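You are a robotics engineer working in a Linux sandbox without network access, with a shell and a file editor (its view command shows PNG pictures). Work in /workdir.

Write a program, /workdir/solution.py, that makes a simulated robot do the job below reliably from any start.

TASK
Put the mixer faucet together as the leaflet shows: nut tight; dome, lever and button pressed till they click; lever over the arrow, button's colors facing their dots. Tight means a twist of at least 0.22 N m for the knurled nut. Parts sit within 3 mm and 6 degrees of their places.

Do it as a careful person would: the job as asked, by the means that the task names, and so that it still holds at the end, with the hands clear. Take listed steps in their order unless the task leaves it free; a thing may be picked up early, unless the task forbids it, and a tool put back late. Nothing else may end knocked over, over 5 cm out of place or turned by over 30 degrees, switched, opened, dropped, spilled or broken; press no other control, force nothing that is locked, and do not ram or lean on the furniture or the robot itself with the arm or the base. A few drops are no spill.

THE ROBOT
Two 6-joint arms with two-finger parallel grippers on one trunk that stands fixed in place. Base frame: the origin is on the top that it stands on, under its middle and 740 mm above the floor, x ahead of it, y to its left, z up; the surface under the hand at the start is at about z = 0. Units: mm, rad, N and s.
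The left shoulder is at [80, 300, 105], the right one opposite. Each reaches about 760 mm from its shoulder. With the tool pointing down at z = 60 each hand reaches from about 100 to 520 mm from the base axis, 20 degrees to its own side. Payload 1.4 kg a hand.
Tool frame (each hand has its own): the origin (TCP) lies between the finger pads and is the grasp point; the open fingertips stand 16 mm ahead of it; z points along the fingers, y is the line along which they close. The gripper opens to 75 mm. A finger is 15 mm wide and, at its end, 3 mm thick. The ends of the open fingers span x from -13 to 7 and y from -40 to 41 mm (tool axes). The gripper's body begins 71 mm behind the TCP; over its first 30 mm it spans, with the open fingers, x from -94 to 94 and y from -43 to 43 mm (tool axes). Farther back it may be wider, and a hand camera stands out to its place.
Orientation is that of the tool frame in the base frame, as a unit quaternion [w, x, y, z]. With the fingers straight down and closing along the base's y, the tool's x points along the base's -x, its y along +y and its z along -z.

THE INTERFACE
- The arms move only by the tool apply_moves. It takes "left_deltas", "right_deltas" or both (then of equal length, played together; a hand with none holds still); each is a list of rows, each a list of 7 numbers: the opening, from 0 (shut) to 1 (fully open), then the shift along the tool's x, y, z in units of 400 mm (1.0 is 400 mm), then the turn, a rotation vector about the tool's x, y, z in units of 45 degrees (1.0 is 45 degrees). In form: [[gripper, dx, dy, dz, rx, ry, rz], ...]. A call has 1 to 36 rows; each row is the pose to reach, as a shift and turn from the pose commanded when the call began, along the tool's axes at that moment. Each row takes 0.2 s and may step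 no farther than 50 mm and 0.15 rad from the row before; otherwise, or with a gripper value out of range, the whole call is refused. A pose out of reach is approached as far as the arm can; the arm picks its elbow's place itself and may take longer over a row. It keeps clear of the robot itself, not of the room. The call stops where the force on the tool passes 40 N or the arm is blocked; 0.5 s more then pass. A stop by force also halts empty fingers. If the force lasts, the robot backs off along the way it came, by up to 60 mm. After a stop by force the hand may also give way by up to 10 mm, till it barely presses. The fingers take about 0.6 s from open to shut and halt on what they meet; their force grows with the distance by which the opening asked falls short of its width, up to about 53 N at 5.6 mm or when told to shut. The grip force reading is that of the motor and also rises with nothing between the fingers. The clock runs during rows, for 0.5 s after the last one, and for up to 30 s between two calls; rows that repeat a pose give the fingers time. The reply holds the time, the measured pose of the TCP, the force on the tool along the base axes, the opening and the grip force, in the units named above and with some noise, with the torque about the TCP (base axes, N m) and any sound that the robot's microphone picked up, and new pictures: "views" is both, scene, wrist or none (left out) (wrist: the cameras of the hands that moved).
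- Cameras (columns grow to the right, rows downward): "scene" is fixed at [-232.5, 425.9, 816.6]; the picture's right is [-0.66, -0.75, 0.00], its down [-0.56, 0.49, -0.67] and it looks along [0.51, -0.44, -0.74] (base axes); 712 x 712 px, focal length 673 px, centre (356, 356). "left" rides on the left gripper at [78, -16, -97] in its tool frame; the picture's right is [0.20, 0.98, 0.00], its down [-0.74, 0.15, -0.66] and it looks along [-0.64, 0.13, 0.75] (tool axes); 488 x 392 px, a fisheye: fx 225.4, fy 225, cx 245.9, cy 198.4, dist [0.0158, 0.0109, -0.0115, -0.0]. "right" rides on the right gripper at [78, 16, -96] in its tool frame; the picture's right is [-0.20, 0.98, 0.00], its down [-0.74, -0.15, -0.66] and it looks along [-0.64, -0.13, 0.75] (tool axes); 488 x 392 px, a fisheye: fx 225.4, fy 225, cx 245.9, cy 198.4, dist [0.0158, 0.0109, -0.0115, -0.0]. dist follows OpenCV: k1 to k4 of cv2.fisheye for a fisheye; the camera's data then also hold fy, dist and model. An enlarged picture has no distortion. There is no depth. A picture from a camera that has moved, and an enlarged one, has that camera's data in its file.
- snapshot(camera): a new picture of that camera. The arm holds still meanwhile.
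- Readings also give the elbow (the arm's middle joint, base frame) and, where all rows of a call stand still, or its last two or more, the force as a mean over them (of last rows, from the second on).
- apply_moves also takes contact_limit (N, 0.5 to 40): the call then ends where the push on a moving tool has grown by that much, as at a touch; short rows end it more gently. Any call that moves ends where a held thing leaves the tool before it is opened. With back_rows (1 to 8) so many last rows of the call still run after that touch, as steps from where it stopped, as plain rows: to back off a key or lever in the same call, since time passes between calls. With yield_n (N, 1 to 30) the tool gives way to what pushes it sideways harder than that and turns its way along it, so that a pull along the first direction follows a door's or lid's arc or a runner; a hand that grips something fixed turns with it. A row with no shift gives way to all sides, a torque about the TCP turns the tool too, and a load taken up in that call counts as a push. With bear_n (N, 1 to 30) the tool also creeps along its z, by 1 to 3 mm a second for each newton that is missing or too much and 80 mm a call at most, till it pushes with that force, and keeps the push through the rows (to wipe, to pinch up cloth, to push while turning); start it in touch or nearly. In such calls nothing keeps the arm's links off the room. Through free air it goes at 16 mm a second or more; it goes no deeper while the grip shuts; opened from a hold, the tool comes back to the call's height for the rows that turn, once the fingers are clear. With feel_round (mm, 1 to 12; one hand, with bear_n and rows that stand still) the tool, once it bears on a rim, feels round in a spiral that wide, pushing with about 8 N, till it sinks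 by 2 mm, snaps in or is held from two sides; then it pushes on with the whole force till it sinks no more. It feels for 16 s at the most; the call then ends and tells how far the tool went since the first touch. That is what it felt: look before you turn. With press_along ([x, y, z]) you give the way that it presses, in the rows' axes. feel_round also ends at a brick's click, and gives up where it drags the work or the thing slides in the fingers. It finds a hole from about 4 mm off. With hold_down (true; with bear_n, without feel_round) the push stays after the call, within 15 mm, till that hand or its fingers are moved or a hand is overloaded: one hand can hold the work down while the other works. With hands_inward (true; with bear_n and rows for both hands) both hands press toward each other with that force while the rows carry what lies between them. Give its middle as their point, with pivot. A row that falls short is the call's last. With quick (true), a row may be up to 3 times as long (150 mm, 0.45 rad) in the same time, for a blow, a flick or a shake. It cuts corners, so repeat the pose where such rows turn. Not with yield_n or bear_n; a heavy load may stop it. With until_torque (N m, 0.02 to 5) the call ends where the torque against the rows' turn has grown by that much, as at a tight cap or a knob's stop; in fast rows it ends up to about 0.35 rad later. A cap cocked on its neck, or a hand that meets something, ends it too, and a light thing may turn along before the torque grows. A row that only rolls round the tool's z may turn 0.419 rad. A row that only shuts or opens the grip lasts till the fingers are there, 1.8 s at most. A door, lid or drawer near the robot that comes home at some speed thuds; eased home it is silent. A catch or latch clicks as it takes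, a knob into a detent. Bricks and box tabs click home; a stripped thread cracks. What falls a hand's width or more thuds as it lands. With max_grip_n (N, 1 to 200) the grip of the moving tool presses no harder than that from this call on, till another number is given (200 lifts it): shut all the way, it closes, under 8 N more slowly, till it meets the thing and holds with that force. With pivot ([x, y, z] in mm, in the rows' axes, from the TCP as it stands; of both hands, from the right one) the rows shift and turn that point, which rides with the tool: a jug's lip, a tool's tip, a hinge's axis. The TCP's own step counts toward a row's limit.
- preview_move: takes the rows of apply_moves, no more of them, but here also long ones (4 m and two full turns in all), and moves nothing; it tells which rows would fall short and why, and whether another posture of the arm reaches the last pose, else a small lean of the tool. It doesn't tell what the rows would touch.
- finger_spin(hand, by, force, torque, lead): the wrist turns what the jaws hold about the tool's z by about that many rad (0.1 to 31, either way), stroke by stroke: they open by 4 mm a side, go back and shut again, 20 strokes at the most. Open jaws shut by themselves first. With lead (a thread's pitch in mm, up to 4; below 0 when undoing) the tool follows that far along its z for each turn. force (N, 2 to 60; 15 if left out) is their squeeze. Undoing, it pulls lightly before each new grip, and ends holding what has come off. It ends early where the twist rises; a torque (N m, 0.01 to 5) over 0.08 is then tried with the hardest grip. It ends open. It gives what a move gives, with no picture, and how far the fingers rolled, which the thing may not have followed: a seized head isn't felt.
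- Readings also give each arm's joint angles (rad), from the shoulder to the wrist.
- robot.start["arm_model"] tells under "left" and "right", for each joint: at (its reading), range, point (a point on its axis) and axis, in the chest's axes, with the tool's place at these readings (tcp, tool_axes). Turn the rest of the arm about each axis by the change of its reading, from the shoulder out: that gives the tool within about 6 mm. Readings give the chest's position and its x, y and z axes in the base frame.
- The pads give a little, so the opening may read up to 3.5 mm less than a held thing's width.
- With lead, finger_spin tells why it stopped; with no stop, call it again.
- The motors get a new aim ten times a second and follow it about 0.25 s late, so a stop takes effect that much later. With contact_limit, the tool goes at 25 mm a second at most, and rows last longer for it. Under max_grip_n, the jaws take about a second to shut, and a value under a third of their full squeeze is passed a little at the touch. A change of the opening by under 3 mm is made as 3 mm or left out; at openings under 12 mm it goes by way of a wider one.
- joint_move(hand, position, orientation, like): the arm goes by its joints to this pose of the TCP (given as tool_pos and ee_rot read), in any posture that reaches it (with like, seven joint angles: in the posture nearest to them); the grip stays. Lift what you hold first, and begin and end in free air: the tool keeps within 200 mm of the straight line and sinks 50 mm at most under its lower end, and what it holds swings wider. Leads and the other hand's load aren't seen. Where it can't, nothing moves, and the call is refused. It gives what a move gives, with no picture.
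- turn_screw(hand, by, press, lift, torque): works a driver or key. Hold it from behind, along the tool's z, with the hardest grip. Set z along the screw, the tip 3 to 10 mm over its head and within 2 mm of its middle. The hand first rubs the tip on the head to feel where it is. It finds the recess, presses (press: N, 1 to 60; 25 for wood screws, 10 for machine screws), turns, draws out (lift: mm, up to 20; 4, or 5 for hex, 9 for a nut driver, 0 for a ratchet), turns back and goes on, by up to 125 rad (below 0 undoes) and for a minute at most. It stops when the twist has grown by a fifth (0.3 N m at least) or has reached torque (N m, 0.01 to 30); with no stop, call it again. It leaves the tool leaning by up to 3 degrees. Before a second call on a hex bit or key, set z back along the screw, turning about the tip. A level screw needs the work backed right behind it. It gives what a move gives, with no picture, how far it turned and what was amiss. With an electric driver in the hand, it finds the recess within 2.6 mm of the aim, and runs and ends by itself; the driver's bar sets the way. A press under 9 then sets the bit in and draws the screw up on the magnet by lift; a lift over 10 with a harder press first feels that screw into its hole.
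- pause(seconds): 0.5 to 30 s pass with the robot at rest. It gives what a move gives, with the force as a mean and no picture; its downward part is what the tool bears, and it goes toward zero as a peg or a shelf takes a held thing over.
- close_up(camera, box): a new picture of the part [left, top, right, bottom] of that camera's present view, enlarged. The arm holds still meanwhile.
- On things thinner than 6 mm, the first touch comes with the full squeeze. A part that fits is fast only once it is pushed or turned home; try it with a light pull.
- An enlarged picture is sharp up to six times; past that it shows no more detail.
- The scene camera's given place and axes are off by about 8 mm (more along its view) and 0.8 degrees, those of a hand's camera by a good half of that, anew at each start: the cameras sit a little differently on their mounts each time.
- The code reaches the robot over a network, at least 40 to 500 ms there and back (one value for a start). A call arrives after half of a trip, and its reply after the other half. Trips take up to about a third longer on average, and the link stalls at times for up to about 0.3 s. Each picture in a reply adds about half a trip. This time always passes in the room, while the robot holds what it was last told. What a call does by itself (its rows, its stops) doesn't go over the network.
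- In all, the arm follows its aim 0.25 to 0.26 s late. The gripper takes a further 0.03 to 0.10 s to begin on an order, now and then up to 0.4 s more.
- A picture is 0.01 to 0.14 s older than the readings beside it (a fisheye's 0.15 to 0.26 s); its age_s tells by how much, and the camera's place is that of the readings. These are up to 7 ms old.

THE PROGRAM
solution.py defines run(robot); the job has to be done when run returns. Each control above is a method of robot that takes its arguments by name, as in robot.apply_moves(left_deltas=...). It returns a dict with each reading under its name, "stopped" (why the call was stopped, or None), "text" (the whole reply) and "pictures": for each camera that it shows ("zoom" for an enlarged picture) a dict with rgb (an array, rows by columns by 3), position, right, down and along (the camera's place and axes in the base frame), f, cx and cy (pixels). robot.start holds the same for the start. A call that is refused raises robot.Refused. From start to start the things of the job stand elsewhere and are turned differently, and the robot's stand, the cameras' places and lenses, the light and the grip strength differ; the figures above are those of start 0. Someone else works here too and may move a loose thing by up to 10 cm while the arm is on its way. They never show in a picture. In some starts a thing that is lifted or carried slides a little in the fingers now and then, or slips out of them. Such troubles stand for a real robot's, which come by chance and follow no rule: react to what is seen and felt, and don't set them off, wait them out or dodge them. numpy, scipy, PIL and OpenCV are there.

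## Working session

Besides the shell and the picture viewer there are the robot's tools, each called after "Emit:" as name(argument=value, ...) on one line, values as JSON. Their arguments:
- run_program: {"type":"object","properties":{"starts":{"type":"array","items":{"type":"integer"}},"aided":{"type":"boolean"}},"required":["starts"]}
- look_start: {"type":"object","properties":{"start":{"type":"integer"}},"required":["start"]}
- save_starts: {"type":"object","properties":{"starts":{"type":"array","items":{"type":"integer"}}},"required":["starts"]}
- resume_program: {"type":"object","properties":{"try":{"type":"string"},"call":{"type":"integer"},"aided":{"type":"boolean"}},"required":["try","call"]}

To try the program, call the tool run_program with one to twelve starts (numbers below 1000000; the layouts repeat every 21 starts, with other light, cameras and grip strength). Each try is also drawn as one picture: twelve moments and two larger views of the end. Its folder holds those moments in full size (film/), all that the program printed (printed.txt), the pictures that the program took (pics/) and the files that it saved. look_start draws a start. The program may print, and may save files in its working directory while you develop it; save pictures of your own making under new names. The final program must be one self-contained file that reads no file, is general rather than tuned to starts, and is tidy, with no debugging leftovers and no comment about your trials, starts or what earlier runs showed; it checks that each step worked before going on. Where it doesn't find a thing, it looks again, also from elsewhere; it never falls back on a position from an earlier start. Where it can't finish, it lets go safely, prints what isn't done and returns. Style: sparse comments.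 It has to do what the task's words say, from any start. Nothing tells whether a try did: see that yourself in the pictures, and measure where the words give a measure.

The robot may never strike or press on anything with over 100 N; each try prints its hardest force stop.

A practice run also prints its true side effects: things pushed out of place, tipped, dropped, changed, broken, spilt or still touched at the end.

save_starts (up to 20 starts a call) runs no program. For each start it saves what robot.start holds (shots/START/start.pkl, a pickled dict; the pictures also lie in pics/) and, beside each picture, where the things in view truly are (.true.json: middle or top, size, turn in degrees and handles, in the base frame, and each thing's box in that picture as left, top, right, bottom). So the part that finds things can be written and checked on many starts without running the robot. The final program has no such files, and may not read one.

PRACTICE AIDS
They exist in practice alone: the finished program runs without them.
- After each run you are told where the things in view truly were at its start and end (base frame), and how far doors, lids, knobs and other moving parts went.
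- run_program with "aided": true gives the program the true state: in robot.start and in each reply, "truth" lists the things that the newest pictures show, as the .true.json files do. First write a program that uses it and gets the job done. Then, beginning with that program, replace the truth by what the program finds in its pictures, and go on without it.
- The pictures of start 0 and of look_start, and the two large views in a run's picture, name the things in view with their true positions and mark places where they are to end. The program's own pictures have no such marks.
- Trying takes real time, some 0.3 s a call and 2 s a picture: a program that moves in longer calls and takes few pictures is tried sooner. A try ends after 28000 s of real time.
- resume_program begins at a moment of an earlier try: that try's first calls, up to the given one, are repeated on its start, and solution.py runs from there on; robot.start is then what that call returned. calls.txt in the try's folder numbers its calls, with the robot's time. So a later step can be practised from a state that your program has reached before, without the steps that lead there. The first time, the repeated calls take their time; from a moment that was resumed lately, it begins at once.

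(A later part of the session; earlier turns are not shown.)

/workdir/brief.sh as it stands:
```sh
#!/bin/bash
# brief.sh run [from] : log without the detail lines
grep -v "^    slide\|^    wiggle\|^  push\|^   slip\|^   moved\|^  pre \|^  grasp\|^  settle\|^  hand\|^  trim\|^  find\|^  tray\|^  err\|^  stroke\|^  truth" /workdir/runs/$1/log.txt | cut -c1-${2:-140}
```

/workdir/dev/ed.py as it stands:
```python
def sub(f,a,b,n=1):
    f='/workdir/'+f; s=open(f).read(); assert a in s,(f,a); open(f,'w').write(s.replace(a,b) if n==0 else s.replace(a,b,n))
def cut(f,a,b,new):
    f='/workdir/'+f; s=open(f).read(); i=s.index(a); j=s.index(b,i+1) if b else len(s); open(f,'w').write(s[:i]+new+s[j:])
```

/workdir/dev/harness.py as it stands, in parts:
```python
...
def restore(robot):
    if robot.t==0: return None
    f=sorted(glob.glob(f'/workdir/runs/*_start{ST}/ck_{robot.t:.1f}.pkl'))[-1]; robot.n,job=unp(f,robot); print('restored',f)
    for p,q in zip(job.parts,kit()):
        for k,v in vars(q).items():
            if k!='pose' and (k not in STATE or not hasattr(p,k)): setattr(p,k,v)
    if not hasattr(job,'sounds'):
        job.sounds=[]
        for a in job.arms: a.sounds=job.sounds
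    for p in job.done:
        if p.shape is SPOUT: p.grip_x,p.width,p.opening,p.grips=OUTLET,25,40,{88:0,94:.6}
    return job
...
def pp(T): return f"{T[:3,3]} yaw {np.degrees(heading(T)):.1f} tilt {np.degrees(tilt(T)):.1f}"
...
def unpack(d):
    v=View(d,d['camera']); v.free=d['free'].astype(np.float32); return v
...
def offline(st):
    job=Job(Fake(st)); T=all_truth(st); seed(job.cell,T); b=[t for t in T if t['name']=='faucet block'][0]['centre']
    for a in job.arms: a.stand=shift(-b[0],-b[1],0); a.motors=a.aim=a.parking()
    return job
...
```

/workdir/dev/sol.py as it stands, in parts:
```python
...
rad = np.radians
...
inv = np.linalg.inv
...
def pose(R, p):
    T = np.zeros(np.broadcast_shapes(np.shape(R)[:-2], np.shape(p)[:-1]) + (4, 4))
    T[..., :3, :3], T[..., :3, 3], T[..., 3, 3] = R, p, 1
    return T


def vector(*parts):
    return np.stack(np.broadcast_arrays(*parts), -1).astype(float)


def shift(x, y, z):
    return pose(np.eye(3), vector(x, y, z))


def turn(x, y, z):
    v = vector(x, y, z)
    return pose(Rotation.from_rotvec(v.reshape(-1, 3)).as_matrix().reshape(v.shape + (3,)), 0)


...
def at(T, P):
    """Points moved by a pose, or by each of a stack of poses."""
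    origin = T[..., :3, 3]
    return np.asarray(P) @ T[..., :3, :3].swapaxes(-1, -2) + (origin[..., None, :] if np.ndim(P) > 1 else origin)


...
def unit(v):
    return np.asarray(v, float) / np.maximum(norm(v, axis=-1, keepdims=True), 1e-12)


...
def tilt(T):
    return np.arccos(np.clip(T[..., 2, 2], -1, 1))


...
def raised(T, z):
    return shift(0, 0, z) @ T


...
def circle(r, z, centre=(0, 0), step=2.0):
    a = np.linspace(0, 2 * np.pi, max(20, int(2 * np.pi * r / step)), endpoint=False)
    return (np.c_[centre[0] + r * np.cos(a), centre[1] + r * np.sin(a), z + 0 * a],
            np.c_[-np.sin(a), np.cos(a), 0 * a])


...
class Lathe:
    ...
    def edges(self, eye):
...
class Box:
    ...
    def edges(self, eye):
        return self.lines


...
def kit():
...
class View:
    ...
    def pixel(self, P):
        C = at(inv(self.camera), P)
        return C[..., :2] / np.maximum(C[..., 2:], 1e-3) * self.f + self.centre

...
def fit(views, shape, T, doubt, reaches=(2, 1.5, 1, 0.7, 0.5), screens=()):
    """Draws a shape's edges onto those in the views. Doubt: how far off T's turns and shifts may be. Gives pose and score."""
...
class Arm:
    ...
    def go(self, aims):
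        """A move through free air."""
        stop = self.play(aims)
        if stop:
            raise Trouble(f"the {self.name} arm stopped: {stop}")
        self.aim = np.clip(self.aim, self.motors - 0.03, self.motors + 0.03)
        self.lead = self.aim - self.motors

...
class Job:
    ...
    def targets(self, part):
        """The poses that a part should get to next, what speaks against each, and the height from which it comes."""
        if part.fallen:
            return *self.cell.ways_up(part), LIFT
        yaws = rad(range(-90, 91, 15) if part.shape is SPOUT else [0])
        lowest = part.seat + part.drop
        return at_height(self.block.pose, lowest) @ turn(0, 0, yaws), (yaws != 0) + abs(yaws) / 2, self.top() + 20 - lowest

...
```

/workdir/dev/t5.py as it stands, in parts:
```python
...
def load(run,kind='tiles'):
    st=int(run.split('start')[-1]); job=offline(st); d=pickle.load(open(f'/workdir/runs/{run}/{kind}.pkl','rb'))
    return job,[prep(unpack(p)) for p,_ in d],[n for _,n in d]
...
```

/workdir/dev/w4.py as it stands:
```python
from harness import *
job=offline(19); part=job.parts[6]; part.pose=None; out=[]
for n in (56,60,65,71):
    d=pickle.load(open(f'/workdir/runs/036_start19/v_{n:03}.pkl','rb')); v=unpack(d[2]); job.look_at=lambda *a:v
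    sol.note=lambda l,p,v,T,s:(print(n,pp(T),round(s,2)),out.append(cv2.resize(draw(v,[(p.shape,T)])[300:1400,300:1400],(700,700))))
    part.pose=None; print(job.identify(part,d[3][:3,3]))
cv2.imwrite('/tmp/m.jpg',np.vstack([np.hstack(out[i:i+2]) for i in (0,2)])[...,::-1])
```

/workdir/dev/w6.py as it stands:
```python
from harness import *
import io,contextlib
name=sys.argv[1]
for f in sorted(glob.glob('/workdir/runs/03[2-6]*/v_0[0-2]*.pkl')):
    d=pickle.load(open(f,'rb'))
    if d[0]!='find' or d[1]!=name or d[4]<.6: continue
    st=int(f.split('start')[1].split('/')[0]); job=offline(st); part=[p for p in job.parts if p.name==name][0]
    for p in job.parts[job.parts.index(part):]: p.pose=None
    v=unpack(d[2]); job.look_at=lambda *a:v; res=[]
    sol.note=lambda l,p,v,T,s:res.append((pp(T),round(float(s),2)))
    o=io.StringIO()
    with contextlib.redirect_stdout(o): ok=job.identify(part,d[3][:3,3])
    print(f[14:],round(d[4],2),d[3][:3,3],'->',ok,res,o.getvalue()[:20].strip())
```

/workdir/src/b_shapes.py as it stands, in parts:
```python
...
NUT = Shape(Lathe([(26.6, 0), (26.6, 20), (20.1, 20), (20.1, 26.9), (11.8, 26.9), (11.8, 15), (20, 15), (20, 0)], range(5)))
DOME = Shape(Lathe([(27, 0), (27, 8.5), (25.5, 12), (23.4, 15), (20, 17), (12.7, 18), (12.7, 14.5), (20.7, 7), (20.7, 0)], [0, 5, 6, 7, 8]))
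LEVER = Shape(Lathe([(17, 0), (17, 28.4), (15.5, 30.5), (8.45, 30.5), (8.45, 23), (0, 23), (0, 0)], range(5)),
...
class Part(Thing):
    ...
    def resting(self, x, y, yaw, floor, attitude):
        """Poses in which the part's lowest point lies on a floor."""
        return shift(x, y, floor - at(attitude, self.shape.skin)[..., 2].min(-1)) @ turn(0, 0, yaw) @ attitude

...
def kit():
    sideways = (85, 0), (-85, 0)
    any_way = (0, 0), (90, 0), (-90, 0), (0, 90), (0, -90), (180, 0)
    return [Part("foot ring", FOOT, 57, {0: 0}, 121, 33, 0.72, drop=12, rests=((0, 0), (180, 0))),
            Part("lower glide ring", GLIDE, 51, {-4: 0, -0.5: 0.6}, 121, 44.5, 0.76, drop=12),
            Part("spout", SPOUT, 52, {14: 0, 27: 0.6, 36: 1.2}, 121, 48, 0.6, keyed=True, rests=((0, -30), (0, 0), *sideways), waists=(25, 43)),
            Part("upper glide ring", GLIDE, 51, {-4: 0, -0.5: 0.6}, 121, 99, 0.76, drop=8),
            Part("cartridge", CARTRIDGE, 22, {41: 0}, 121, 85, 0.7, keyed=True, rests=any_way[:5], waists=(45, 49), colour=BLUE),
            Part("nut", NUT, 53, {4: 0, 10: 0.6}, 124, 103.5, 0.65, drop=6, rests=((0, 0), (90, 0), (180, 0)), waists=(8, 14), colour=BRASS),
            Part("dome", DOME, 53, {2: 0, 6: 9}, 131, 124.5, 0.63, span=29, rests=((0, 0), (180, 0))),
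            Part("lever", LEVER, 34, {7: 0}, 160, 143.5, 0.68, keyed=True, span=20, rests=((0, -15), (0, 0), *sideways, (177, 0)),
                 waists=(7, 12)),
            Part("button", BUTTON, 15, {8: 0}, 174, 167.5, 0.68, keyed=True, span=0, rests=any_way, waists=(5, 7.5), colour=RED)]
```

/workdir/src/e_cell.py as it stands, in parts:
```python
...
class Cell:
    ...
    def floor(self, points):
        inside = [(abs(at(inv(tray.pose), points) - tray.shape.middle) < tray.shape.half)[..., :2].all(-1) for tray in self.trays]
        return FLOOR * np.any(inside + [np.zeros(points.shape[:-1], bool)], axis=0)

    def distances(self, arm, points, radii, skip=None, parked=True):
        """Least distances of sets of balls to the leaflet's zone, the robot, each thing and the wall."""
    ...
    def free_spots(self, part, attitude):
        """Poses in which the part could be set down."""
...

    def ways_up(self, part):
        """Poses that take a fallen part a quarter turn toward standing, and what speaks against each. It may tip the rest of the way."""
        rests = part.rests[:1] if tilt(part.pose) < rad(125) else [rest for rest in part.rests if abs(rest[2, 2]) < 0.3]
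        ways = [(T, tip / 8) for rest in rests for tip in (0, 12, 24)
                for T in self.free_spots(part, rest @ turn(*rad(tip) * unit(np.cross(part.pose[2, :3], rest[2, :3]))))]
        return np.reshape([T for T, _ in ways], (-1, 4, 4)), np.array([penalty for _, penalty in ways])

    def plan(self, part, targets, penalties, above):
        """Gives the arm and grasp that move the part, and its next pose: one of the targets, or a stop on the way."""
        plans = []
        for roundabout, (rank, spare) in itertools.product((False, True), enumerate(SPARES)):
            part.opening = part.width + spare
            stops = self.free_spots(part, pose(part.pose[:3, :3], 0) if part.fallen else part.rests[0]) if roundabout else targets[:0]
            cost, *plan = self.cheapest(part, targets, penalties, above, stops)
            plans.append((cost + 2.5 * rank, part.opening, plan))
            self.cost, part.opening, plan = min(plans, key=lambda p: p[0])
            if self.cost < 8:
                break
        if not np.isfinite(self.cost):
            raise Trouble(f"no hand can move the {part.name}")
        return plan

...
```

```bash
cd /workdir/dev; cat > w8.py <<'E'
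from harness import *
out=[]
for f in sys.argv[1:]:
    d=pickle.load(open('/workdir/runs/'+f+'.pkl','rb')); v=unpack(d[2]); p=[p for p in kit() if p.name==d[1]][0]; T=d[3]
    T,s=fit([v],p.shape,T,[.05]*3+[2]*3); print(f,round(s,2),round(d[4],2),pp(T))
    uv=v.pixel(at(T,p.shape.skin)); c=uv.mean(0); r=np.ptp(uv,axis=0).max()*.65; z=500/(2*r)
    M=np.array([[z,0,250-z*c[0]],[0,z,250-z*c[1]]]); im=cv2.warpAffine(v.rgb,M,(500,500),flags=cv2.INTER_CUBIC); im2=im.copy()
    for u in v.pixel(at(T,p.shape.edges(at(inv(T),v.eye))[0])): cv2.circle(im2,tuple(np.round(M@[*u,1]).astype(int).tolist()),1,(0,255,0),-1)
    out.append(np.vstack([im,im2]))
cv2.imwrite('/tmp/m.jpg',np.hstack(out)[...,::-1])
E
python3 w8.py 036_start19/v_006 036_start2/v_006 036_start10/v_053 036_start7/v_047
```

```text
036_start19/v_006 0.55 0.62 [  57.07 -350.78    1.73] yaw -15.1 tilt 0.9
036_start2/v_006 0.61 0.68 [  38.91 -361.17    3.14] yaw -73.1 tilt 0.4
036_start10/v_053 0.53 0.59 [   6.82 -358.7     3.83] yaw -127.1 tilt 1.0
036_start7/v_047 0.58 0.68 [  26.69 -359.09    3.37] yaw -69.1 tilt 0.8
```

View /tmp/m.jpg

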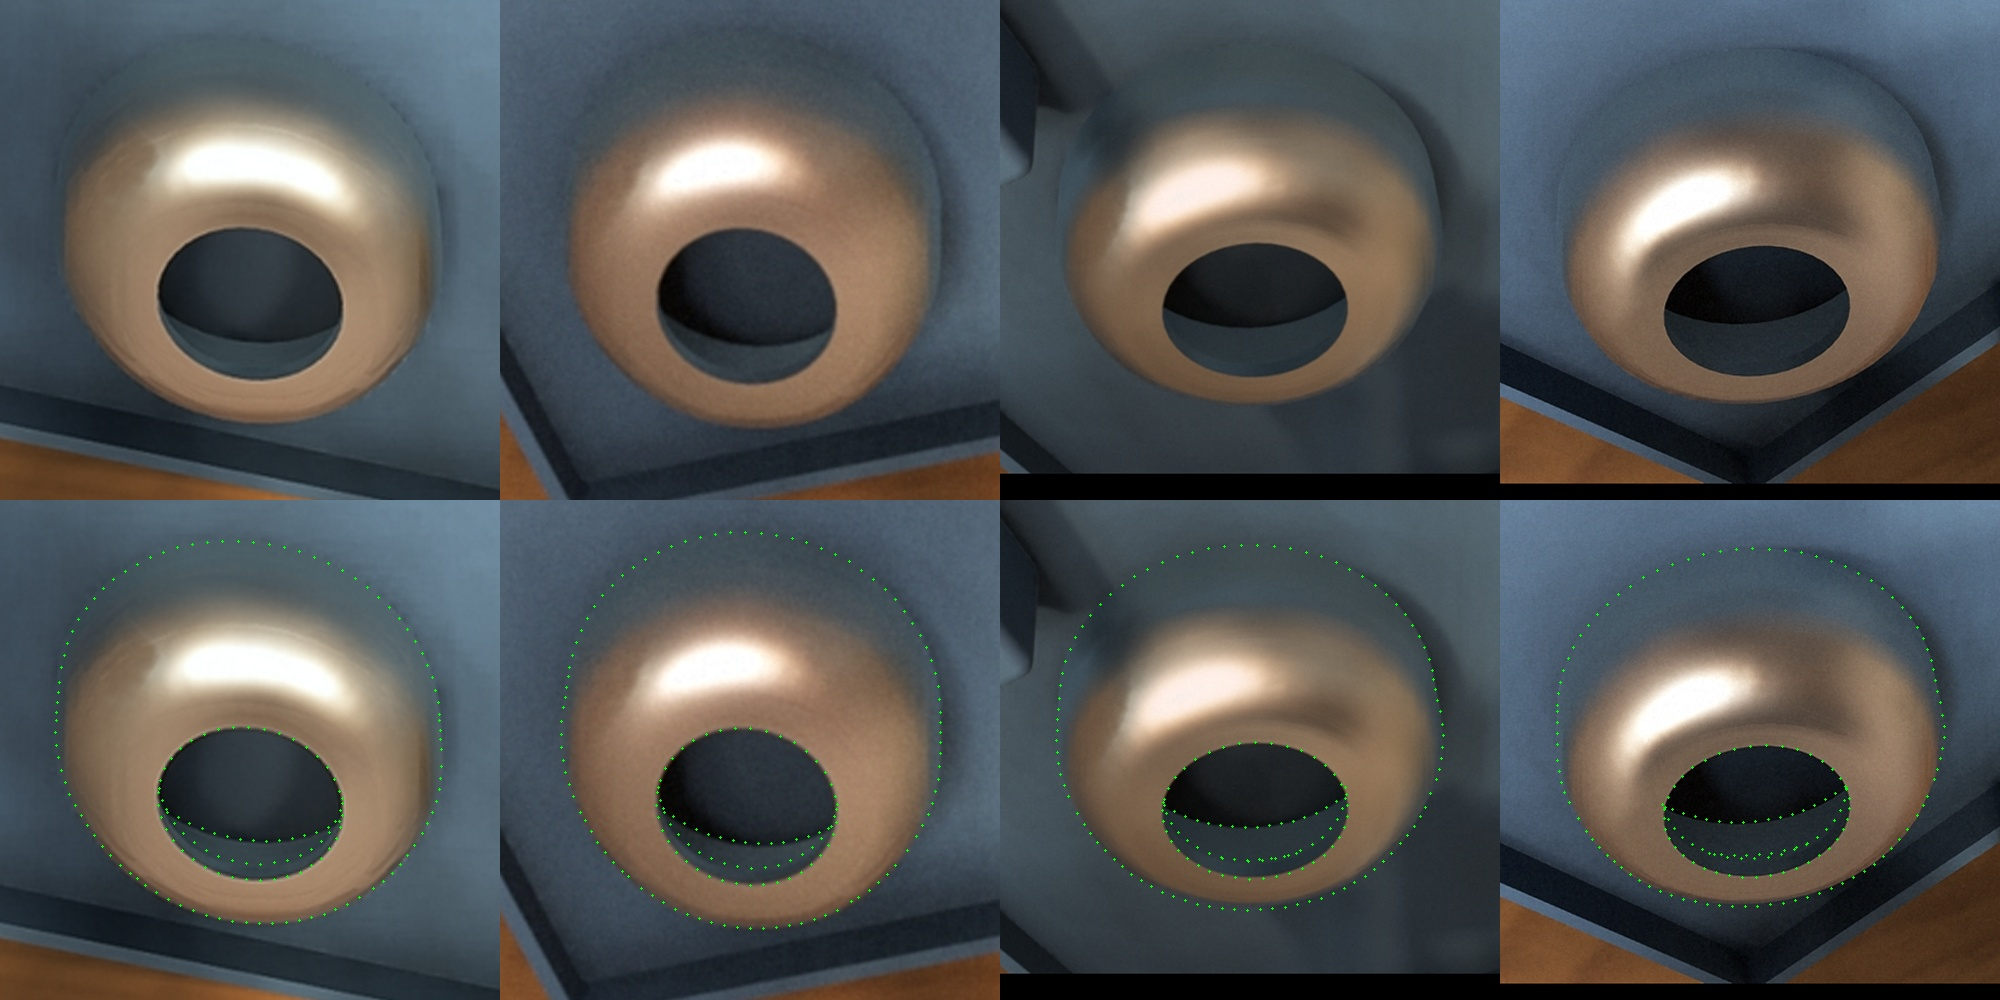

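```bash
cd /workdir/dev; python3 - <<'E'
from ed import *
sub('src/b_shapes.py','(12.7, 14.5), (20.7, 7), (20.7, 0)], [0, 5, 6, 7, 8])','(12.7, 15), (20.9, 6), (20.9, 0)], [0, 5, 8])')
E
python3 build.py; python3 w8.py 036_start19/v_006 036_start2/v_006 036_start10/v_053 036_start7/v_047; (python3 w6.py dome > /tmp/a.txt & python3 w4.py > /tmp/b.txt; wait); cat /tmp/a.txt /tmp/b.txt
```

```text
036_start19/v_006 0.6 0.62 [  57.07 -350.81    1.74] yaw -15.1 tilt 0.9
036_start2/v_006 0.67 0.68 [  38.98 -361.19    3.12] yaw -73.1 tilt 0.5
036_start10/v_053 0.62 0.59 [   6.74 -358.68    3.82] yaw -127.1 tilt 0.8
036_start7/v_047 0.67 0.68 [  26.69 -359.09    3.37] yaw -69.1 tilt 0.8
032_start19/v_006.pkl 0.72 [  55.01 -352.28    2.56] -> True [('[  55.2  -352.33    2.52] yaw -48.1 tilt 0.8', 0.7)] weigh 0.72 0.71 [
032_start4/v_007.pkl 0.69 [  53.43 -375.79    3.06] -> True [('[  53.21 -375.69    3.4 ] yaw -23.1 tilt 0.3', 0.72)] weigh 0.71 0.71 [
033_start1/v_006.pkl 0.67 [  48.12 -373.54    4.  ] -> True [('[  48.31 -373.59    4.01] yaw 54.2 tilt 0.7', 0.68)] weigh 0.65 0.66 [
033_start14/v_006.pkl 0.7 [  55.72 -404.48    4.01] -> True [('[  55.72 -404.48    4.19] yaw -60.4 tilt 1.0', 0.72)] weigh 0.7 0.7 [ 0
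033_start2/v_006.pkl 0.7 [  38.82 -362.26    3.34] -> True [('[  38.94 -362.36    3.44] yaw -63.7 tilt 0.7', 0.71)] weigh 0.69 0.68 [
033_start3/v_007.pkl 0.65 [  59.65 -375.92    2.14] -> True [('[  59.66 -375.92    2.28] yaw -32.4 tilt 0.7', 0.7)] weigh 0.68 0.66 [
no truth foot ring
033_start5/v_006.pkl 0.72 [  60.92 -389.5     3.65] -> True [('[  61.14 -389.73    3.45] yaw 43.9 tilt 1.1', 0.75)] weigh 0.75 0.74 [
036_start10/v_008.pkl 0.77 [   6.41 -359.34    3.51] -> True [('[   6.4  -359.3     3.71] yaw -144.4 tilt 0.5', 0.81)] weigh 0.82 0.82 [
036_start19/v_006.pkl 0.62 [  56.92 -350.81    1.74] -> True [('[  56.5  -350.91    2.39] yaw -36.0 tilt 0.8', 0.64)] weigh 0.59 0.59 [
036_start19/v_010.pkl 0.7 [  56.27 -350.71    3.36] -> True [('[  56.64 -350.54    3.14] yaw -51.6 tilt 0.8', 0.71)] weigh 0.69 0.69 [
036_start2/v_006.pkl 0.68 [  38.62 -361.09    3.28] -> True [('[  39.13 -361.25    2.93] yaw -81.3 tilt 0.7', 0.7)] weigh 0.68 0.67 [
036_start6/v_012.pkl 0.68 [  64.71 -375.25    3.35] -> True [('[  65.33 -375.45    2.85] yaw 114.4 tilt 0.9', 0.7)] weigh 0.69 0.67 [
036_start7/v_006.pkl 0.73 [  29.02 -358.33    2.75] -> True [('[  29.18 -358.44    2.76] yaw -70.2 tilt 1.1', 0.75)] weigh 0.75 0.76 [
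   weigh 0.78 0.77 [ 0.02 -0.17 -0.25] [ 0.14 -0.15 10.26]
56 [  67.52 -156.76   21.33] yaw 117.2 tilt 179.8 0.81
True
   weigh 0.78 0.78 [-0.04 -0.14  0.23] [ 0.13 -0.1   7.06]
60 [  67.06 -155.09   21.32] yaw -73.3 tilt 179.8 0.82
True
   weigh 0.76 0.76 [-0.05 -0.08 -0.13] [ 0.05 -0.02 17.89]
65 [  66.98 -155.05   21.35] yaw 89.5 tilt 180.0 0.8
True
   weigh 0.77 0.77 [ 0.04 -0.15 -0.25] [  0.19   0.04 -11.5 ]
71 [  67.47 -154.96   20.8 ] yaw 132.9 tilt 179.7 0.8
True
```

```bash
cd /workdir/dev; python3 - <<'E'
from ed import *
cut('src/e_cell.py','    def ways_up(self, part):','    def plan(self, part','''    def ways_up(self, part):
        """Poses that take a fallen part toward standing, and what speaks against each. It tips the rest of the way when let go."""
        rests, options = part.rests[:1], [(0, 0), (12, 0), (24, 0)]
        if tilt(part.pose) > rad(125):
            sides = [rest for rest in part.rests if abs(rest[2, 2]) < 0.3]
            rests, options = (sides, options) if sides else (rests, [(62, 25), (62, 45), (70, 12), (70, 30)])
        poses, penalties = [], []
        for rest, (tip, fall) in itertools.product(rests, options):
            axis = unit(np.cross(part.pose[2, :3], rest[2, :3]) + [1e-6, 0, 0])
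            poses.append(raised(self.free_spots(part, rest @ turn(*rad(tip) * axis)), fall))
            penalties += [tip / 8 + fall / 20] * len(poses[-1])
        return np.concatenate(poses), np.array(penalties)

''')
sub('src/b_shapes.py','drop=12, rests=((0, 0), (180, 0))),','drop=12, rests=((0, 0), (180, 0)), waists=(2,)),')
sub('src/b_shapes.py','span=29, rests=((0, 0), (180, 0))),','span=29, rests=((0, 0), (180, 0)), waists=(4,)),')
E
python3 build.py; cat > k2.py <<'E'
"""plans for fallen parts at random places"""
from harness import *
job=offline(int(sys.argv[1])); job.block=job.cell.block; cell=job.cell; dice=np.random.default_rng(int(sys.argv[1]))
for a in job.arms: a.allows=lambda T:True
for name in sys.argv[2:]:
  p=[p for p in job.parts if name in p.name][0]; home=p.pose
  for rest in p.rests:
    if tilt(rest)<rad(55): continue
    for k in range(3):
        for _ in range(200):
            x,y=at(home,p.shape.middle)[:2]+dice.normal(size=2)*40
            T=p.resting(0,0,dice.uniform(0,6.28),cell.floor(vector(x,y,0)),rest); T=shift(*([x,y]-at(T,p.shape.middle)[:2]),0)@T
            if cell.distances(job.arms[0],at(T,p.shape.skin)[None],np.zeros(1),p)[0,1:].min()>0 and np.ptp(cell.floor(at(T,p.shape.skin)))==0: break
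        p.pose=T; t=time.time()
        try:
            tg=job.targets(p); a,g,goal=cell.plan(p,*tg)
            print(p.name,pp(T),len(tg[0]),'->',a.name,round(cell.cost,1),pp(goal),'leans',np.degrees([np.arcsin(-(X@g)[2,0]) for X in (T,goal)]).round(),round(time.time()-t,1),'s',resource.getrusage(0).ru_maxrss>>10)
        except Trouble as e: print(p.name,pp(T),e,round(time.time()-t,1))
  p.pose=home
E
(python3 k2.py 19 dome foot nut button > /tmp/a.txt 2>&1 & python3 k2.py 1 lever cart spout > /tmp/b.txt 2>&1; wait); cat /tmp/a.txt /tmp/b.txt
```

```text
Still running in the background as job /tmp/bash_jobs.1000/4974d7fc79c0 (pid 2741).
```

```bash
cat /tmp/a.txt /tmp/b.txt; ps aux | grep k2 | head; free -m
```

```text
agent     2889  0.0  0.0   4320  2672 ?        S    05:57   0:00 grep k2
               total        used        free      shared  buff/cache   available
Mem:            3984         660        3127          13         434        3323
Swap:              0           0           0
```

```bash
kill -INT 2747 2748; sleep 2; cat /tmp/a.txt /tmp/b.txt | cut -c1-220
```

```text
lever [ -88.09 -384.59   16.75] yaw -90.0 tilt 85.0 133 -> right 9.2 [-110.    120.      7.91] yaw 93.9 tilt 27.8 leans [45. -9.] 85.2 s 208
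lever [-212.65 -436.74   16.75] yaw -165.3 tilt 85.0 145 -> right 9.2 [-170.   -420.      7.91] yaw 113.9 tilt 27.8 leans [ 21. -32.] 84.4 s 220
lever [-133.57 -347.74   16.75] yaw 101.4 tilt 85.0 127 -> right 9.2 [-110.    120.      7.91] yaw 173.9 tilt 27.8 leans [-14.  40.] 71.7 s 232
lever [-173.29 -307.51   16.87] yaw 173.5 tilt 85.0 134 -> right 12.5 [-110.    120.     16.87] yaw -6.5 tilt 85.0 leans [31. 31.] 82.5 s 232
lever [-164.08 -364.76   16.87] yaw -122.4 tilt 85.0 137 -> right 12.0 [-170.   -360.     16.87] yaw 137.6 tilt 85.0 leans [38. 38.] 78.1 s 232
lever [ -17.32 -296.67   20.87] yaw 76.2 tilt 85.0 101 -> right 8.9 [-110.  -105.     7.9] yaw -13.9 tilt 27.8 leans [ 21. -32.] 94.7 s 232
lever [-102.15 -334.51   30.9 ] yaw -63.0 tilt 177.0 270 -> right 3.8 [-110.    120.     20.15] yaw 160.0 tilt 97.0 leans [-37.  43.] 7.1 s 247
lever [-189.81 -317.63   30.9 ] yaw 136.9 tilt 177.0 273 -> right 4.3 [-110.    120.     25.14] yaw 160.0 tilt 109.0 leans [-21.  47.] 7.0 s 247
lever [-134.95 -229.63   30.9 ] yaw 92.4 tilt 177.0 249 -> right 6.2 [-110.    120.     25.14] yaw 160.0 tilt 109.0 leans [-21.  46.] 4.8 s 247
cartridge [  27.03 -182.     21.43] yaw -85.4 tilt 90.0 216 -> right 4.2 [-125.    0.   -0.] yaw 80.0 tilt 0.0 leans [ 37. -52.] 10.2 s 247
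cartridge [  23.45 -213.12   21.43] yaw 135.4 tilt 90.0 216 -> right 5.4 [-110.    120.      7.09] yaw -160.0 tilt 24.0 leans [-6. 60.] 15.0 s 247
cartridge [ -60.12 -245.18   21.43] yaw 102.1 tilt 90.0 216 -> right 4.0 [-125.      0.      7.09] yaw -160.0 tilt 24.0 leans [-6. 60.] 15.1 s 247
cartridge [ -35.55 -176.76   21.43] yaw -152.5 tilt 90.0 162 -> right 3.9 [-125.      0.      7.09] yaw 20.0 tilt 24.0 leans [-6. 60.] 14.2 s 247
cartridge [   2.4  -216.43   21.43] yaw -75.3 tilt 90.0 216 -> right 5.5 [-110.    120.      7.09] yaw 20.0 tilt 24.0 leans [-6. 60.] 14.4 s 247
Traceback (most recent call last):
  File "/workdir/dev/k2.py", line 16, in <module>
    tg=job.targets(p); a,g,goal=cell.plan(p,*tg)
                                ~~~~~~~~~^^^^^^^
  File "/workdir/dev/sol.py", line 1125, in plan
    cost, *plan = self.cheapest(part, targets, penalties, above, stops)
                  ~~~~~~~~~~~~~^^^^^^^^^^^^^^^^^^^^^^^^^^^^^^^^^^^^^^^^
  File "/workdir/dev/sol.py", line 1165, in cheapest
    cost[a, p, t, g] += self.risk(arm, part, places[p, t], grips[g], rises[p])
                        ~~~~~~~~~^^^^^^^^^^^^^^^^^^^^^^^^^^^^^^^^^^^^^^^^^^^^^
  File "/workdir/dev/sol.py", line 1062, in risk
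    gaps = np.c_[self.gaps(arm, motors, part.opening, part).min(1), own.min(1)]
                 ~~~~~~~~~^^^^^^^^^^^^^^^^^^^^^^^^^^^^^^^^^
  File "/workdir/dev/sol.py", line 1041, in gaps
    rest = self.distances(arm, np.concatenate([points, links_], -2), np.r_[radii, [42] * 6], skip, parked)
  File "/workdir/dev/sol.py", line 1029, in distances
    return np.stack([shape.gap(T, points, radii) for shape, T in solids] + [(points[..., 1] - radii - WALL).min(-1)], -1)
                     ~~~~~~~~~^^^^^^^^^^^^^^^^^^
  File "/workdir/dev/sol.py", line 235, in gap
    gaps[near] = (self.distance(at(inward, points[near]), radii + 30) - radii).min(-1).clip(None, 30)
                  ~~~~~~~~~~~~~^^^^^^^^^^^^^^^^^^^^^^^^^^^^^^^^^^^^^^
  File "/workdir/dev/sol.py", line 220, in distance
    d = np.maximum(np.maximum(x, y), z)
KeyboardInterrupt
```

```bash
cd /workdir/dev; cat /tmp/a.txt | tail -12; cat > k3.py <<'E'
from harness import *
import cProfile,pstats,signal
job=offline(19); job.block=job.cell.block; cell=job.cell
for a in job.arms: a.allows=lambda T:True
p=[p for p in job.parts if sys.argv[1] in p.name][0]
p.pose=p.resting(-60,-200,0,cell.floor(vector(-60,-200,0)),p.rests[int(sys.argv[2])])
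old=cell.cheapest
def ch(*a):
    t=time.time(); r=old(*a); print('cheapest',len(a[1]),len(a[4]),r[0],round(time.time()-t,1),N,flush=True); return r
cell.cheapest=ch; N=[0,0,0]; rk=cell.risk
def risk(arm,part,poses,*a):
    r=rk(arm,part,poses,*a); N[0]+=1; N[1]+=len(r); N[2]+=int(np.isinf(r).sum()); return r
cell.risk=risk
def h(*a): raise KeyboardInterrupt
signal.signal(signal.SIGALRM,h); signal.alarm(100)
pr=cProfile.Profile(); pr.enable()
try:
    a,g,goal=cell.plan(p,*job.targets(p)); print(a.name,cell.cost,pp(goal))
except KeyboardInterrupt: print('timeout',N)
pr.disable(); pstats.Stats(pr).sort_stats('cumtime').print_stats(12)
E
(python3 k3.py dome 1 > /tmp/a.txt 2>&1 & python3 k3.py lever 2 > /tmp/b.txt 2>&1; wait); cat /tmp/a.txt /tmp/b.txt | cut -c1-150
```

```text
cheapest 288 0 inf 6.3 [6, 1200, 446]
cheapest 288 0 inf 6.9 [12, 2400, 910]
cheapest 288 72 inf 7.6 [18, 3600, 1365]
cheapest 288 72 inf 7.0 [24, 4800, 1833]
Traceback (most recent call last):
  File "/workdir/dev/k3.py", line 18, in <module>
    a,g,goal=cell.plan(p,*job.targets(p)); print(a.name,cell.cost,pp(goal))
             ~~~~~~~~~^^^^^^^^^^^^^^^^^^^
  File "/workdir/dev/sol.py", line 1131, in plan
    raise Trouble(f"no hand can move the {part.name}")
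sol.Trouble: no hand can move the dome
cheapest 111 0 inf 12.6 [24, 5600, 2194]
cheapest 111 0 inf 12.2 [48, 11200, 4622]
cheapest 111 38 10.964891363969674 28.5 [156, 32800, 13254]
cheapest 111 38 inf 26.9 [264, 54400, 24000]
right 10.964891363969674 [-95.   120.    16.75] yaw -100.0 tilt 85.0
         4645899 function calls (4645888 primitive calls) in 80.332 seconds

   Ordered by: cumulative time
   List reduced from 252 to 12 due to restriction <12>

   ncalls  tottime  percall  cumtime  percall filename:lineno(function)
        1    0.000    0.000   80.217   80.217 /workdir/dev/sol.py:1119(plan)
        4    0.001    0.000   80.161   20.040 /workdir/dev/k3.py:8(ch)
        4    0.446    0.111   80.159   20.040 /workdir/dev/sol.py:1134(cheapest)
      264    0.004    0.000   71.436    0.271 /workdir/dev/k3.py:11(risk)
      264    0.193    0.001   71.429    0.271 /workdir/dev/sol.py:1057(risk)
     5460    5.863    0.001   62.809    0.012 /workdir/dev/sol.py:227(gap)
      264    0.831    0.003   56.776    0.215 /workdir/dev/sol.py:1031(gaps)
      274    0.211    0.001   49.392    0.180 /workdir/dev/sol.py:1022(distances)
     4530   15.630    0.003   30.639    0.007 /workdir/dev/sol.py:217(distance)
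    33023   23.571    0.001   23.700    0.001 /workdir/dev/sol.py:54(at)
    58921   17.973    0.000   17.973    0.000 {method 'reduce' of 'numpy.ufunc' objects}
    10905    0.026    0.000   14.602    0.001 {method 'max' of 'numpy.ndarray' objects}
```

```bash
cd /workdir/runs; ls | tr '\n' ' '; echo; grep -n "slipped\|left the tool\|leaves the tool\|thud" 0[2-9]*/log.txt | cut -c1-220
```

```text
002_start0 003_start9 004_start0 004_start18 005_start4 006_start4 006_start9 007_start0 007_start4 007_start9 008_start0 009_start0 010_start0 011_start0 012_start0 012_start4 012_start9 013_start0 013_start21 013_start42 014_start0 014_start1 014_start4 015_start0 015_start1 015_start4 016_start0 017_start0 018_start0 019_start0 020_start0 021_start0 021_start1 021_start4 022_start0 023_start0 024_start0 025_start0 026_start0 027_start0 028_start11 028_start6 028_start8 029_start14 029_start19 029_start2 029_start6 030_start0 030_start14 030_start19 031_start6 032_start0 032_start1 032_start14 032_start19 032_start2 032_start3 032_start4 032_start5 033_start1 033_start14 033_start2 033_start3 033_start5 034_start2 035_start2 036_start10 036_start19 036_start2 036_start6 036_start7 037_start10 038_start10 
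030_start14/log.txt:204:   [507] stopped in row 17 (left hand): the held thing left the tool; the commanded pose is now the measured one
030_start14/log.txt:205:  stroke 62.9 stopped in row 17 (left hand): the held thing left the tool; the commanded pose is now the measured one [0.0, 0.01, -0.02] 14.6
030_start14/log.txt:216:dome: the dome slipped out
032_start19/log.txt:146:   [294] stopped in row 7 (right hand): the held thing left the tool; the commanded pose is now the measured one
032_start19/log.txt:147:nut: the nut slipped out
032_start19/log.txt:212:   [458] stopped in row 9 (right hand): the held thing left the tool; the commanded pose is now the measured one
032_start19/log.txt:213:lever: the lever slipped out
033_start3/log.txt:196:   [424] stopped in row 4 (right hand): the held thing left the tool; the commanded pose is now the measured one
033_start3/log.txt:197:dome: the dome slipped out
033_start5/log.txt:181:   [406] stopped in row 5 (right hand): the held thing left the tool; the commanded pose is now the measured one
033_start5/log.txt:182:dome: the dome slipped out
036_start19/log.txt:202:   [458] heard: thud | stopped in row 11 (right hand): the held thing left the tool; the commanded pose is now the measured one
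036_start19/log.txt:203:dome: the dome slipped out
036_start7/log.txt:182:   [410] stopped in row 6 (right hand): the held thing left the tool; the commanded pose is now the measured one
036_start7/log.txt:183:dome: the dome slipped out
```

Emit:
run_program(starts=[26,29,31,35,40], aided=true)

```text
start 26: the program ran to its end; ended at 1378 s after 712 calls; force stops 0; side effects: none; picture: runs/039_start26/film.png
truly, at the start (base frame, mm): foot ring middle [184.0, 225.0, 6.0], turned -69.0 degrees; glide ring middle [294.0, 380.0, 15.0], turned -90.0 degrees; glide ring middle [293.0, 292.0, 15.0], turned -90.0 degrees; swivel spout middle [377.0, 307.0, 57.0], turned 180.0 degrees; valve cartridge middle [302.0, -189.0, 42.0], turned 145.0 degrees; knurled nut middle [357.0, -277.0, 18.0], turned -162.0 degrees; dome cover middle [376.0, -400.0, 13.0], turned 89.0 degrees; faucet lever middle [273.0, -371.0, 15.0], turned -70.0 degrees; hot and cold button middle [173.0, -227.0, 7.0], turned -64.0 degrees; parts tray middle [335.0, 292.0, 37.0], turned -90.0 degrees; parts tray middle [320.0, -298.0, 11.0], turned -90.0 degrees; leaflet middle [556.0, -89.0, 133.0], turned -79.0 degrees; faucet block middle [315.0, -13.0, 61.0], turned -90.0 degrees
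truly, at the end (base frame, mm): glide ring middle [315.0, -13.0, 46.0], turned -151.0 degrees; glide ring middle [315.0, -13.0, 101.0], turned -119.0 degrees; swivel spout middle [255.0, -11.0, 100.0], turned -92.0 degrees; knurled nut middle [315.0, -13.0, 118.0], turned -115.0 degrees; dome cover middle [315.0, -13.0, 134.0], turned 121.0 degrees; faucet lever middle [277.0, -13.0, 159.0], turned -91.0 degrees; hot and cold button middle [315.0, -13.0, 174.0], turned -93.0 degrees; parts tray middle [335.0, 292.0, 37.0], turned -90.0 degrees; parts tray middle [320.0, -298.0, 11.0], turned -90.0 degrees

start 29: the program ran to its end; ended at 1229 s after 662 calls; force stops 0; side effects: none; picture: runs/039_start29/film.png
truly, at the start (base frame, mm): foot ring middle [148.0, 479.0, 6.0], turned -2.0 degrees; glide ring middle [297.0, 483.0, 15.0], turned -94.0 degrees; glide ring middle [291.0, 396.0, 15.0], turned -94.0 degrees; swivel spout middle [376.0, 405.0, 57.0], turned 176.0 degrees; valve cartridge middle [338.0, -151.0, 42.0], turned -52.0 degrees; knurled nut middle [369.0, -216.0, 18.0], turned -88.0 degrees; dome cover middle [386.0, -318.0, 13.0], turned 34.0 degrees; faucet lever middle [286.0, -271.0, 19.0], turned 2.0 degrees; hot and cold button middle [255.0, -160.0, 11.0], turned 66.0 degrees; parts tray middle [327.0, -217.0, 11.0], turned -88.0 degrees; parts tray middle [333.0, 393.0, 37.0], turned -94.0 degrees; faucet block middle [315.0, 87.0, 61.0], turned -90.0 degrees; leaflet middle [553.0, 40.0, 133.0], turned -93.0 degrees
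truly, at the end (base frame, mm): foot ring middle [315.0, 87.0, 38.0], turned -23.0 degrees; glide ring middle [315.0, 87.0, 46.0], turned -144.0 degrees; glide ring middle [315.0, 87.0, 101.0], turned -109.0 degrees; swivel spout middle [255.0, 88.0, 100.0], turned -90.0 degrees; knurled nut middle [315.0, 87.0, 118.0], turned -89.0 degrees; dome cover middle [315.0, 87.0, 134.0], turned 111.0 degrees; faucet lever middle [278.0, 87.0, 159.0], turned -90.0 degrees; hot and cold button middle [223.0, -27.0, 7.0], turned 97.0 degrees; parts tray middle [333.0, 393.0, 37.0], turned -94.0 degrees; parts tray middle [326.0, -213.0, 11.0], turned -89.0 degrees; faucet block middle [315.0, 87.0, 61.0], turned -90.0 degrees

start 31: the program ran to its end; ended at 1276 s after 664 calls; force stops 0; side effects: none; picture: runs/039_start31/film.png
truly, at the start (base frame, mm): foot ring middle [137.0, 199.0, 6.0], turned -52.0 degrees; glide ring middle [278.0, 260.0, 15.0], turned -90.0 degrees; glide ring middle [278.0, 172.0, 15.0], turned -90.0 degrees; swivel spout middle [341.0, 52.0, 31.0], turned 65.0 degrees; valve cartridge middle [372.0, -313.0, 42.0], turned -94.0 degrees; knurled nut middle [319.0, -377.0, 18.0], turned -87.0 degrees; dome cover middle [322.0, -472.0, 13.0], turned -48.0 degrees; faucet lever middle [229.0, -450.0, 12.0], turned 23.0 degrees; hot and cold button middle [296.0, -300.0, 11.0], turned 4.0 degrees; parts tray middle [320.0, 172.0, 37.0], turned -90.0 degrees; parts tray middle [325.0, -398.0, 11.0], turned -94.0 degrees; leaflet middle [561.0, -179.0, 133.0], turned -93.0 degrees; faucet block middle [315.0, -113.0, 61.0], turned -90.0 degrees
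truly, at the end (base frame, mm): glide ring middle [316.0, -113.0, 46.0], turned -166.0 degrees; glide ring middle [314.0, -113.0, 101.0], turned -141.0 degrees; swivel spout middle [255.0, -113.0, 100.0], turned -90.0 degrees; knurled nut middle [315.0, -113.0, 118.0], turned 6.0 degrees; dome cover middle [315.0, -113.0, 134.0], turned 18.0 degrees; faucet lever middle [278.0, -113.0, 159.0], turned -91.0 degrees; hot and cold button middle [315.0, -113.0, 175.0], turned -91.0 degrees; parts tray middle [325.0, -397.0, 11.0], turned -94.0 degrees; parts tray middle [320.0, 172.0, 37.0], turned -90.0 degrees; faucet block middle [315.0, -113.0, 61.0], turned -90.0 degrees; leaflet middle [561.0, -179.0, 133.0], turned -93.0 degrees

start 35: the program ran to its end; ended at 1378 s after 729 calls; force stops 0; side effects: none; picture: runs/039_start35/film.png
truly, at the start (base frame, mm): foot ring middle [206.0, 394.0, 6.0], turned 20.0 degrees; glide ring middle [259.0, 469.0, 15.0], turned -73.0 degrees; glide ring middle [285.0, 385.0, 15.0], turned -73.0 degrees; swivel spout middle [380.0, 422.0, 32.0], turned -171.0 degrees; valve cartridge middle [314.0, -161.0, 42.0], turned 86.0 degrees; knurled nut middle [370.0, -211.0, 18.0], turned -93.0 degrees; dome cover middle [370.0, -315.0, 13.0], turned 45.0 degrees; faucet lever middle [122.0, -91.0, 9.0], turned -140.0 degrees; hot and cold button middle [142.0, -178.0, 7.0], turned 3.0 degrees; parts tray middle [325.0, 398.0, 37.0], turned -73.0 degrees; parts tray middle [328.0, -208.0, 11.0], turned -93.0 degrees; faucet block middle [315.0, 87.0, 61.0], turned -90.0 degrees; leaflet middle [573.0, 119.0, 133.0], turned -86.0 degrees
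truly, at the end (base frame, mm): foot ring middle [314.0, 87.0, 38.0], turned 83.0 degrees; glide ring middle [314.0, 87.0, 46.0], turned -157.0 degrees; glide ring middle [316.0, 87.0, 101.0], turned -112.0 degrees; swivel spout middle [255.0, 87.0, 100.0], turned -90.0 degrees; knurled nut middle [315.0, 87.0, 118.0], turned -55.0 degrees; dome cover middle [315.0, 87.0, 134.0], turned 105.0 degrees; faucet lever middle [277.0, 87.0, 159.0], turned -90.0 degrees; hot and cold button middle [315.0, 87.0, 174.0], turned -90.0 degrees; parts tray middle [324.0, 397.0, 37.0], turned -73.0 degrees; parts tray middle [328.0, -208.0, 11.0], turned -93.0 degrees; faucet block middle [315.0, 87.0, 61.0], turned -90.0 degrees

start 40: the program ran to its end; ended at 1259 s after 699 calls; force stops 0; side effects: none; picture: runs/039_start40/film.png
truly, at the start (base frame, mm): foot ring middle [147.0, 71.0, 6.0], turned 91.0 degrees; glide ring middle [281.0, 270.0, 15.0], turned -88.0 degrees; glide ring middle [284.0, 182.0, 15.0], turned -88.0 degrees; swivel spout middle [367.0, 200.0, 57.0], turned -178.0 degrees; valve cartridge middle [336.0, -295.0, 42.0], turned -77.0 degrees; knurled nut middle [378.0, -375.0, 18.0], turned -94.0 degrees; dome cover middle [371.0, -463.0, 13.0], turned -94.0 degrees; faucet lever middle [290.0, -452.0, 19.0], turned 24.0 degrees; hot and cold button middle [227.0, -345.0, 7.0], turned 120.0 degrees; parts tray middle [336.0, -372.0, 11.0], turned -94.0 degrees; parts tray middle [326.0, 183.0, 37.0], turned -88.0 degrees; faucet block middle [315.0, -113.0, 61.0], turned -90.0 degrees; leaflet middle [536.0, 9.0, 133.0], turned -88.0 degrees
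truly, at the end (base frame, mm): foot ring middle [315.0, -113.0, 38.0], turned -31.0 degrees; glide ring middle [315.0, -113.0, 46.0], turned -171.0 degrees; glide ring middle [315.0, -113.0, 101.0], turned -142.0 degrees; swivel spout middle [255.0, -113.0, 100.0], turned -91.0 degrees; knurled nut middle [315.0, -113.0, 118.0], turned -55.0 degrees; dome cover middle [315.0, -113.0, 134.0], turned -82.0 degrees; faucet lever middle [277.0, -113.0, 159.0], turned -90.0 degrees; hot and cold button middle [314.0, -113.0, 175.0], turned -88.0 degrees; parts tray middle [336.0, -372.0, 11.0], turned -94.0 degrees; parts tray middle [326.0, 183.0, 37.0], turned -88.0 degrees; faucet block middle [315.0, -113.0, 61.0], turned -90.0 degrees
```

```bash
cd /workdir; for s in 26 29; do echo "=== $s"; ./brief.sh 039_start$s 170 | grep -v "weigh\|CKPT"; done
```

```text
=== 26
left arm calibrated to 0.3 mm
right arm calibrated to 0.3 mm
no truth foot ring
no truth foot ring
no truth min() iterable argument is empty
foot ring right 2.7 spare 15 h 4.0 [ 0.  0. 45.] yaw -10.0 tilt 0.0 lean 43.0
  seat #14 foot ring: [ 0.1  -0.09 33.56] yaw -10.5 tilt 0.3 score 0.60
lower glide ring left 2.9 spare 15 h -1.0 [-0.   0.  56.5] yaw 30.0 tilt 0.0 lean 29.0
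  seat #20 lower glide ring: [ 0.03 -0.29 44.55] yaw 29.9 tilt 0.7 score 0.68
spout left 3.7 spare 15 h 17.0 [ 0.  0. 48.] yaw -30.0 tilt 0.0 lean 29.0
  seat #26 spout: [ 0.45 -0.79 48.84] yaw -29.6 tilt 2.7 score 0.69
  seat #30 spout: [ 0.67  0.85 48.81] yaw -0.5 tilt 2.3 score 0.70
upper glide ring left 3.4 spare 15 h 2.0 [ -0.  -0. 107.] yaw -120.0 tilt 0.0 lean 22.0
  seat #36 upper glide ring: [ -0.32  -0.43 112.26] yaw -118.5 tilt 20.9 score 0.35
  seat #37 upper glide ring: [  0.14  -0.7  112.57] yaw -118.6 tilt 18.2 score 0.37
  seat #38 upper glide ring: [ -0.2   -0.77 100.23] yaw -118.7 tilt 1.5 score 0.71
cartridge right 3.5 spare 15 h 44.0 [ 0. -0. 85.] yaw -0.0 tilt 0.0 lean 29.0
  seat #44 cartridge: [-0.11  0.51 84.66] yaw -0.9 tilt 0.4 score 0.82
nut right 2.2 spare 15 h 7.0 [ -0.    0.  109.5] yaw -30.0 tilt 0.0 lean 29.0
  seat #50 nut: [ -0.     0.13 109.02] yaw -19.4 tilt 1.0 score 0.63
   [403] stopped in row 20 (left hand): the torque grew by the amount asked; the commanded pose is now the measured one
   [409] stopped in row 9 (left hand): the torque grew by the amount asked; the commanded pose is now the measured one
  seat #51 nut: [ -0.1    0.01 104.42] yaw -19.1 tilt 0.6 score 0.69
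dome right 4.5 spare 15 h 4.0 [ -0.    0.  124.5] yaw -60.0 tilt 0.0 lean 22.0
  seat #61 dome: [ -0.23   0.27 126.02] yaw -57.8 tilt 0.3 score 0.84
   [504] heard: snap
  seat #62 dome: [ -0.19  -0.08 124.67] yaw -57.6 tilt 0.6 score 0.86
lever right 1.9 spare 15 h 10.0 [  0.   -0.  143.5] yaw -0.0 tilt 0.0 lean 29.0
lever: the lever does not go on
lever right 1.1 spare 15 h 11.0 [  -1.36 -340.79    5.45] yaw 19.7 tilt 11.2 lean 31.0
lever right 1.9 spare 15 h 10.0 [  0.    0.  143.5] yaw 0.0 tilt 0.0 lean 29.0
  seat #74 lever: [  0.34   0.2  145.35] yaw -0.0 tilt 2.9 score 0.63
   [636] heard: snap
  seat #75 lever: [  0.34   1.15 143.65] yaw -1.2 tilt 1.3 score 0.59
button left 5.6 spare 15 h 11.0 [  0.   -0.  167.5] yaw 0.0 tilt 0.0 lean 29.0
  seat #81 button: [ -0.24  -0.43 168.55] yaw -2.8 tilt 1.0 score 0.77
   [697] heard: snap
  seat #82 button: [  0.04  -0.24 167.53] yaw -2.2 tilt 3.4 score 0.70
  seat #83 spout: [ 0.33 -0.21 48.67] yaw -2.2 tilt 2.3 score 0.78
  seat #84 lever: [  0.16   1.1  143.83] yaw -0.9 tilt 1.7 score 0.64
The faucet is assembled.
END 1377.7 1402.4105710983276
=== 29
left arm calibrated to 0.4 mm
right arm calibrated to 0.4 mm
foot ring left 2.8 spare 15 h 4.0 [ 0. -0. 45.] yaw -160.0 tilt 0.0 lean 43.0
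  seat #16 foot ring: [ 0.23 -0.1  33.56] yaw -166.6 tilt 0.8 score 0.68
lower glide ring left 3.1 spare 15 h -1.0 [-0.   0.  56.5] yaw -30.0 tilt 0.0 lean 29.0
  seat #22 lower glide ring: [-0.13 -0.47 44.72] yaw -20.9 tilt 0.2 score 0.72
spout left 2.8 spare 15 h 17.0 [-0.  0. 48.] yaw -0.0 tilt 0.0 lean 29.0
   [186] stopped in row 10 (left hand): the held thing left the tool; the commanded pose is now the measured one
spout: the spout slipped out
spout left 2.9 spare 15 h 16.0 [-0. -0. 48.] yaw 0.0 tilt 0.0 lean 22.0
spout left 2.4 spare 15 h 14.0 [ 50.18 269.61   3.21] yaw -98.8 tilt 0.8 lean 18.0
spout left 3.0 spare 15 h 16.0 [ 0. -0. 48.] yaw -0.0 tilt 0.0 lean 22.0
spout left 7.5 spare 15 h 20.0 [ 50.7  270.07   3.19] yaw -98.6 tilt 0.8 lean -4.0
spout left 4.3 spare 15 h 15.0 [ 50.7  270.07   3.19] yaw -98.6 tilt 0.8 lean -6.0
spout left 3.0 spare 15 h 16.0 [ 0.  0. 48.] yaw -0.0 tilt 0.0 lean 22.0
  seat #43 spout: [ 0.66  0.01 48.56] yaw 0.0 tilt 2.2 score 0.73
upper glide ring left 3.4 spare 15 h 2.0 [ -0.  -0. 107.] yaw 30.0 tilt 0.0 lean 22.0
  seat #49 upper glide ring: [ 0.05 -0.18 99.97] yaw 29.0 tilt 1.9 score 0.75
cartridge left 3.4 spare 15 h 44.0 [-0. -0. 85.] yaw -0.0 tilt 0.0 lean 29.0
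  seat #55 cartridge: [ 0.2   0.41 84.9 ] yaw 0.3 tilt 0.2 score 0.80
nut right 2.5 spare 15 h 8.0 [  0.    0.  109.5] yaw 10.0 tilt 0.0 lean 36.0
  seat #61 nut: [ -0.53  -0.25 109.12] yaw 14.3 tilt 0.7 score 0.65
   [494] stopped in row 22 (left hand): the torque grew by the amount asked; the commanded pose is now the measured one
   [501] stopped in row 7 (left hand): the torque grew by the amount asked; the commanded pose is now the measured one
  seat #62 nut: [ -0.33   0.01 104.37] yaw 23.9 tilt 0.7 score 0.65
dome right 4.8 spare 15 h 5.0 [  0.    0.  124.5] yaw -20.0 tilt 0.0 lean 29.0
  seat #72 dome: [  0.3    0.38 125.63] yaw -20.2 tilt 0.3 score 0.87
   [575] heard: snap
  seat #73 dome: [ -0.05  -0.16 124.44] yaw -16.2 tilt 0.3 score 0.90
lever right 3.8 spare 15 h 11.0 [  0.   -0.  143.5] yaw -0.0 tilt 0.0 lean 43.0
  seat #79 lever: [  0.05  -0.5  144.79] yaw -0.1 tilt 1.0 score 0.67
   [627] heard: snap
  seat #80 lever: [  0.09  -0.17 143.55] yaw -0.3 tilt 0.7 score 0.64
button right 4.2 spare 15 h 8.0 [ -20.   -240.     15.35] yaw 98.2 tilt 114.0 lean -32.0
button: no hand can move the button
button: no hand can move the button
button: no hand can move the button
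button: no hand can move the button
button: no hand can move the button
button: no hand can move the button
button: no hand can move the button
button: no hand can move the button
button: no hand can move the button
button: no hand can move the button
button: no hand can move the button
button: no hand can move the button
button: no hand can move the button
Stopped: the button is not in its place. Not mounted: button
END 1229.0 1625.7525734901428
```

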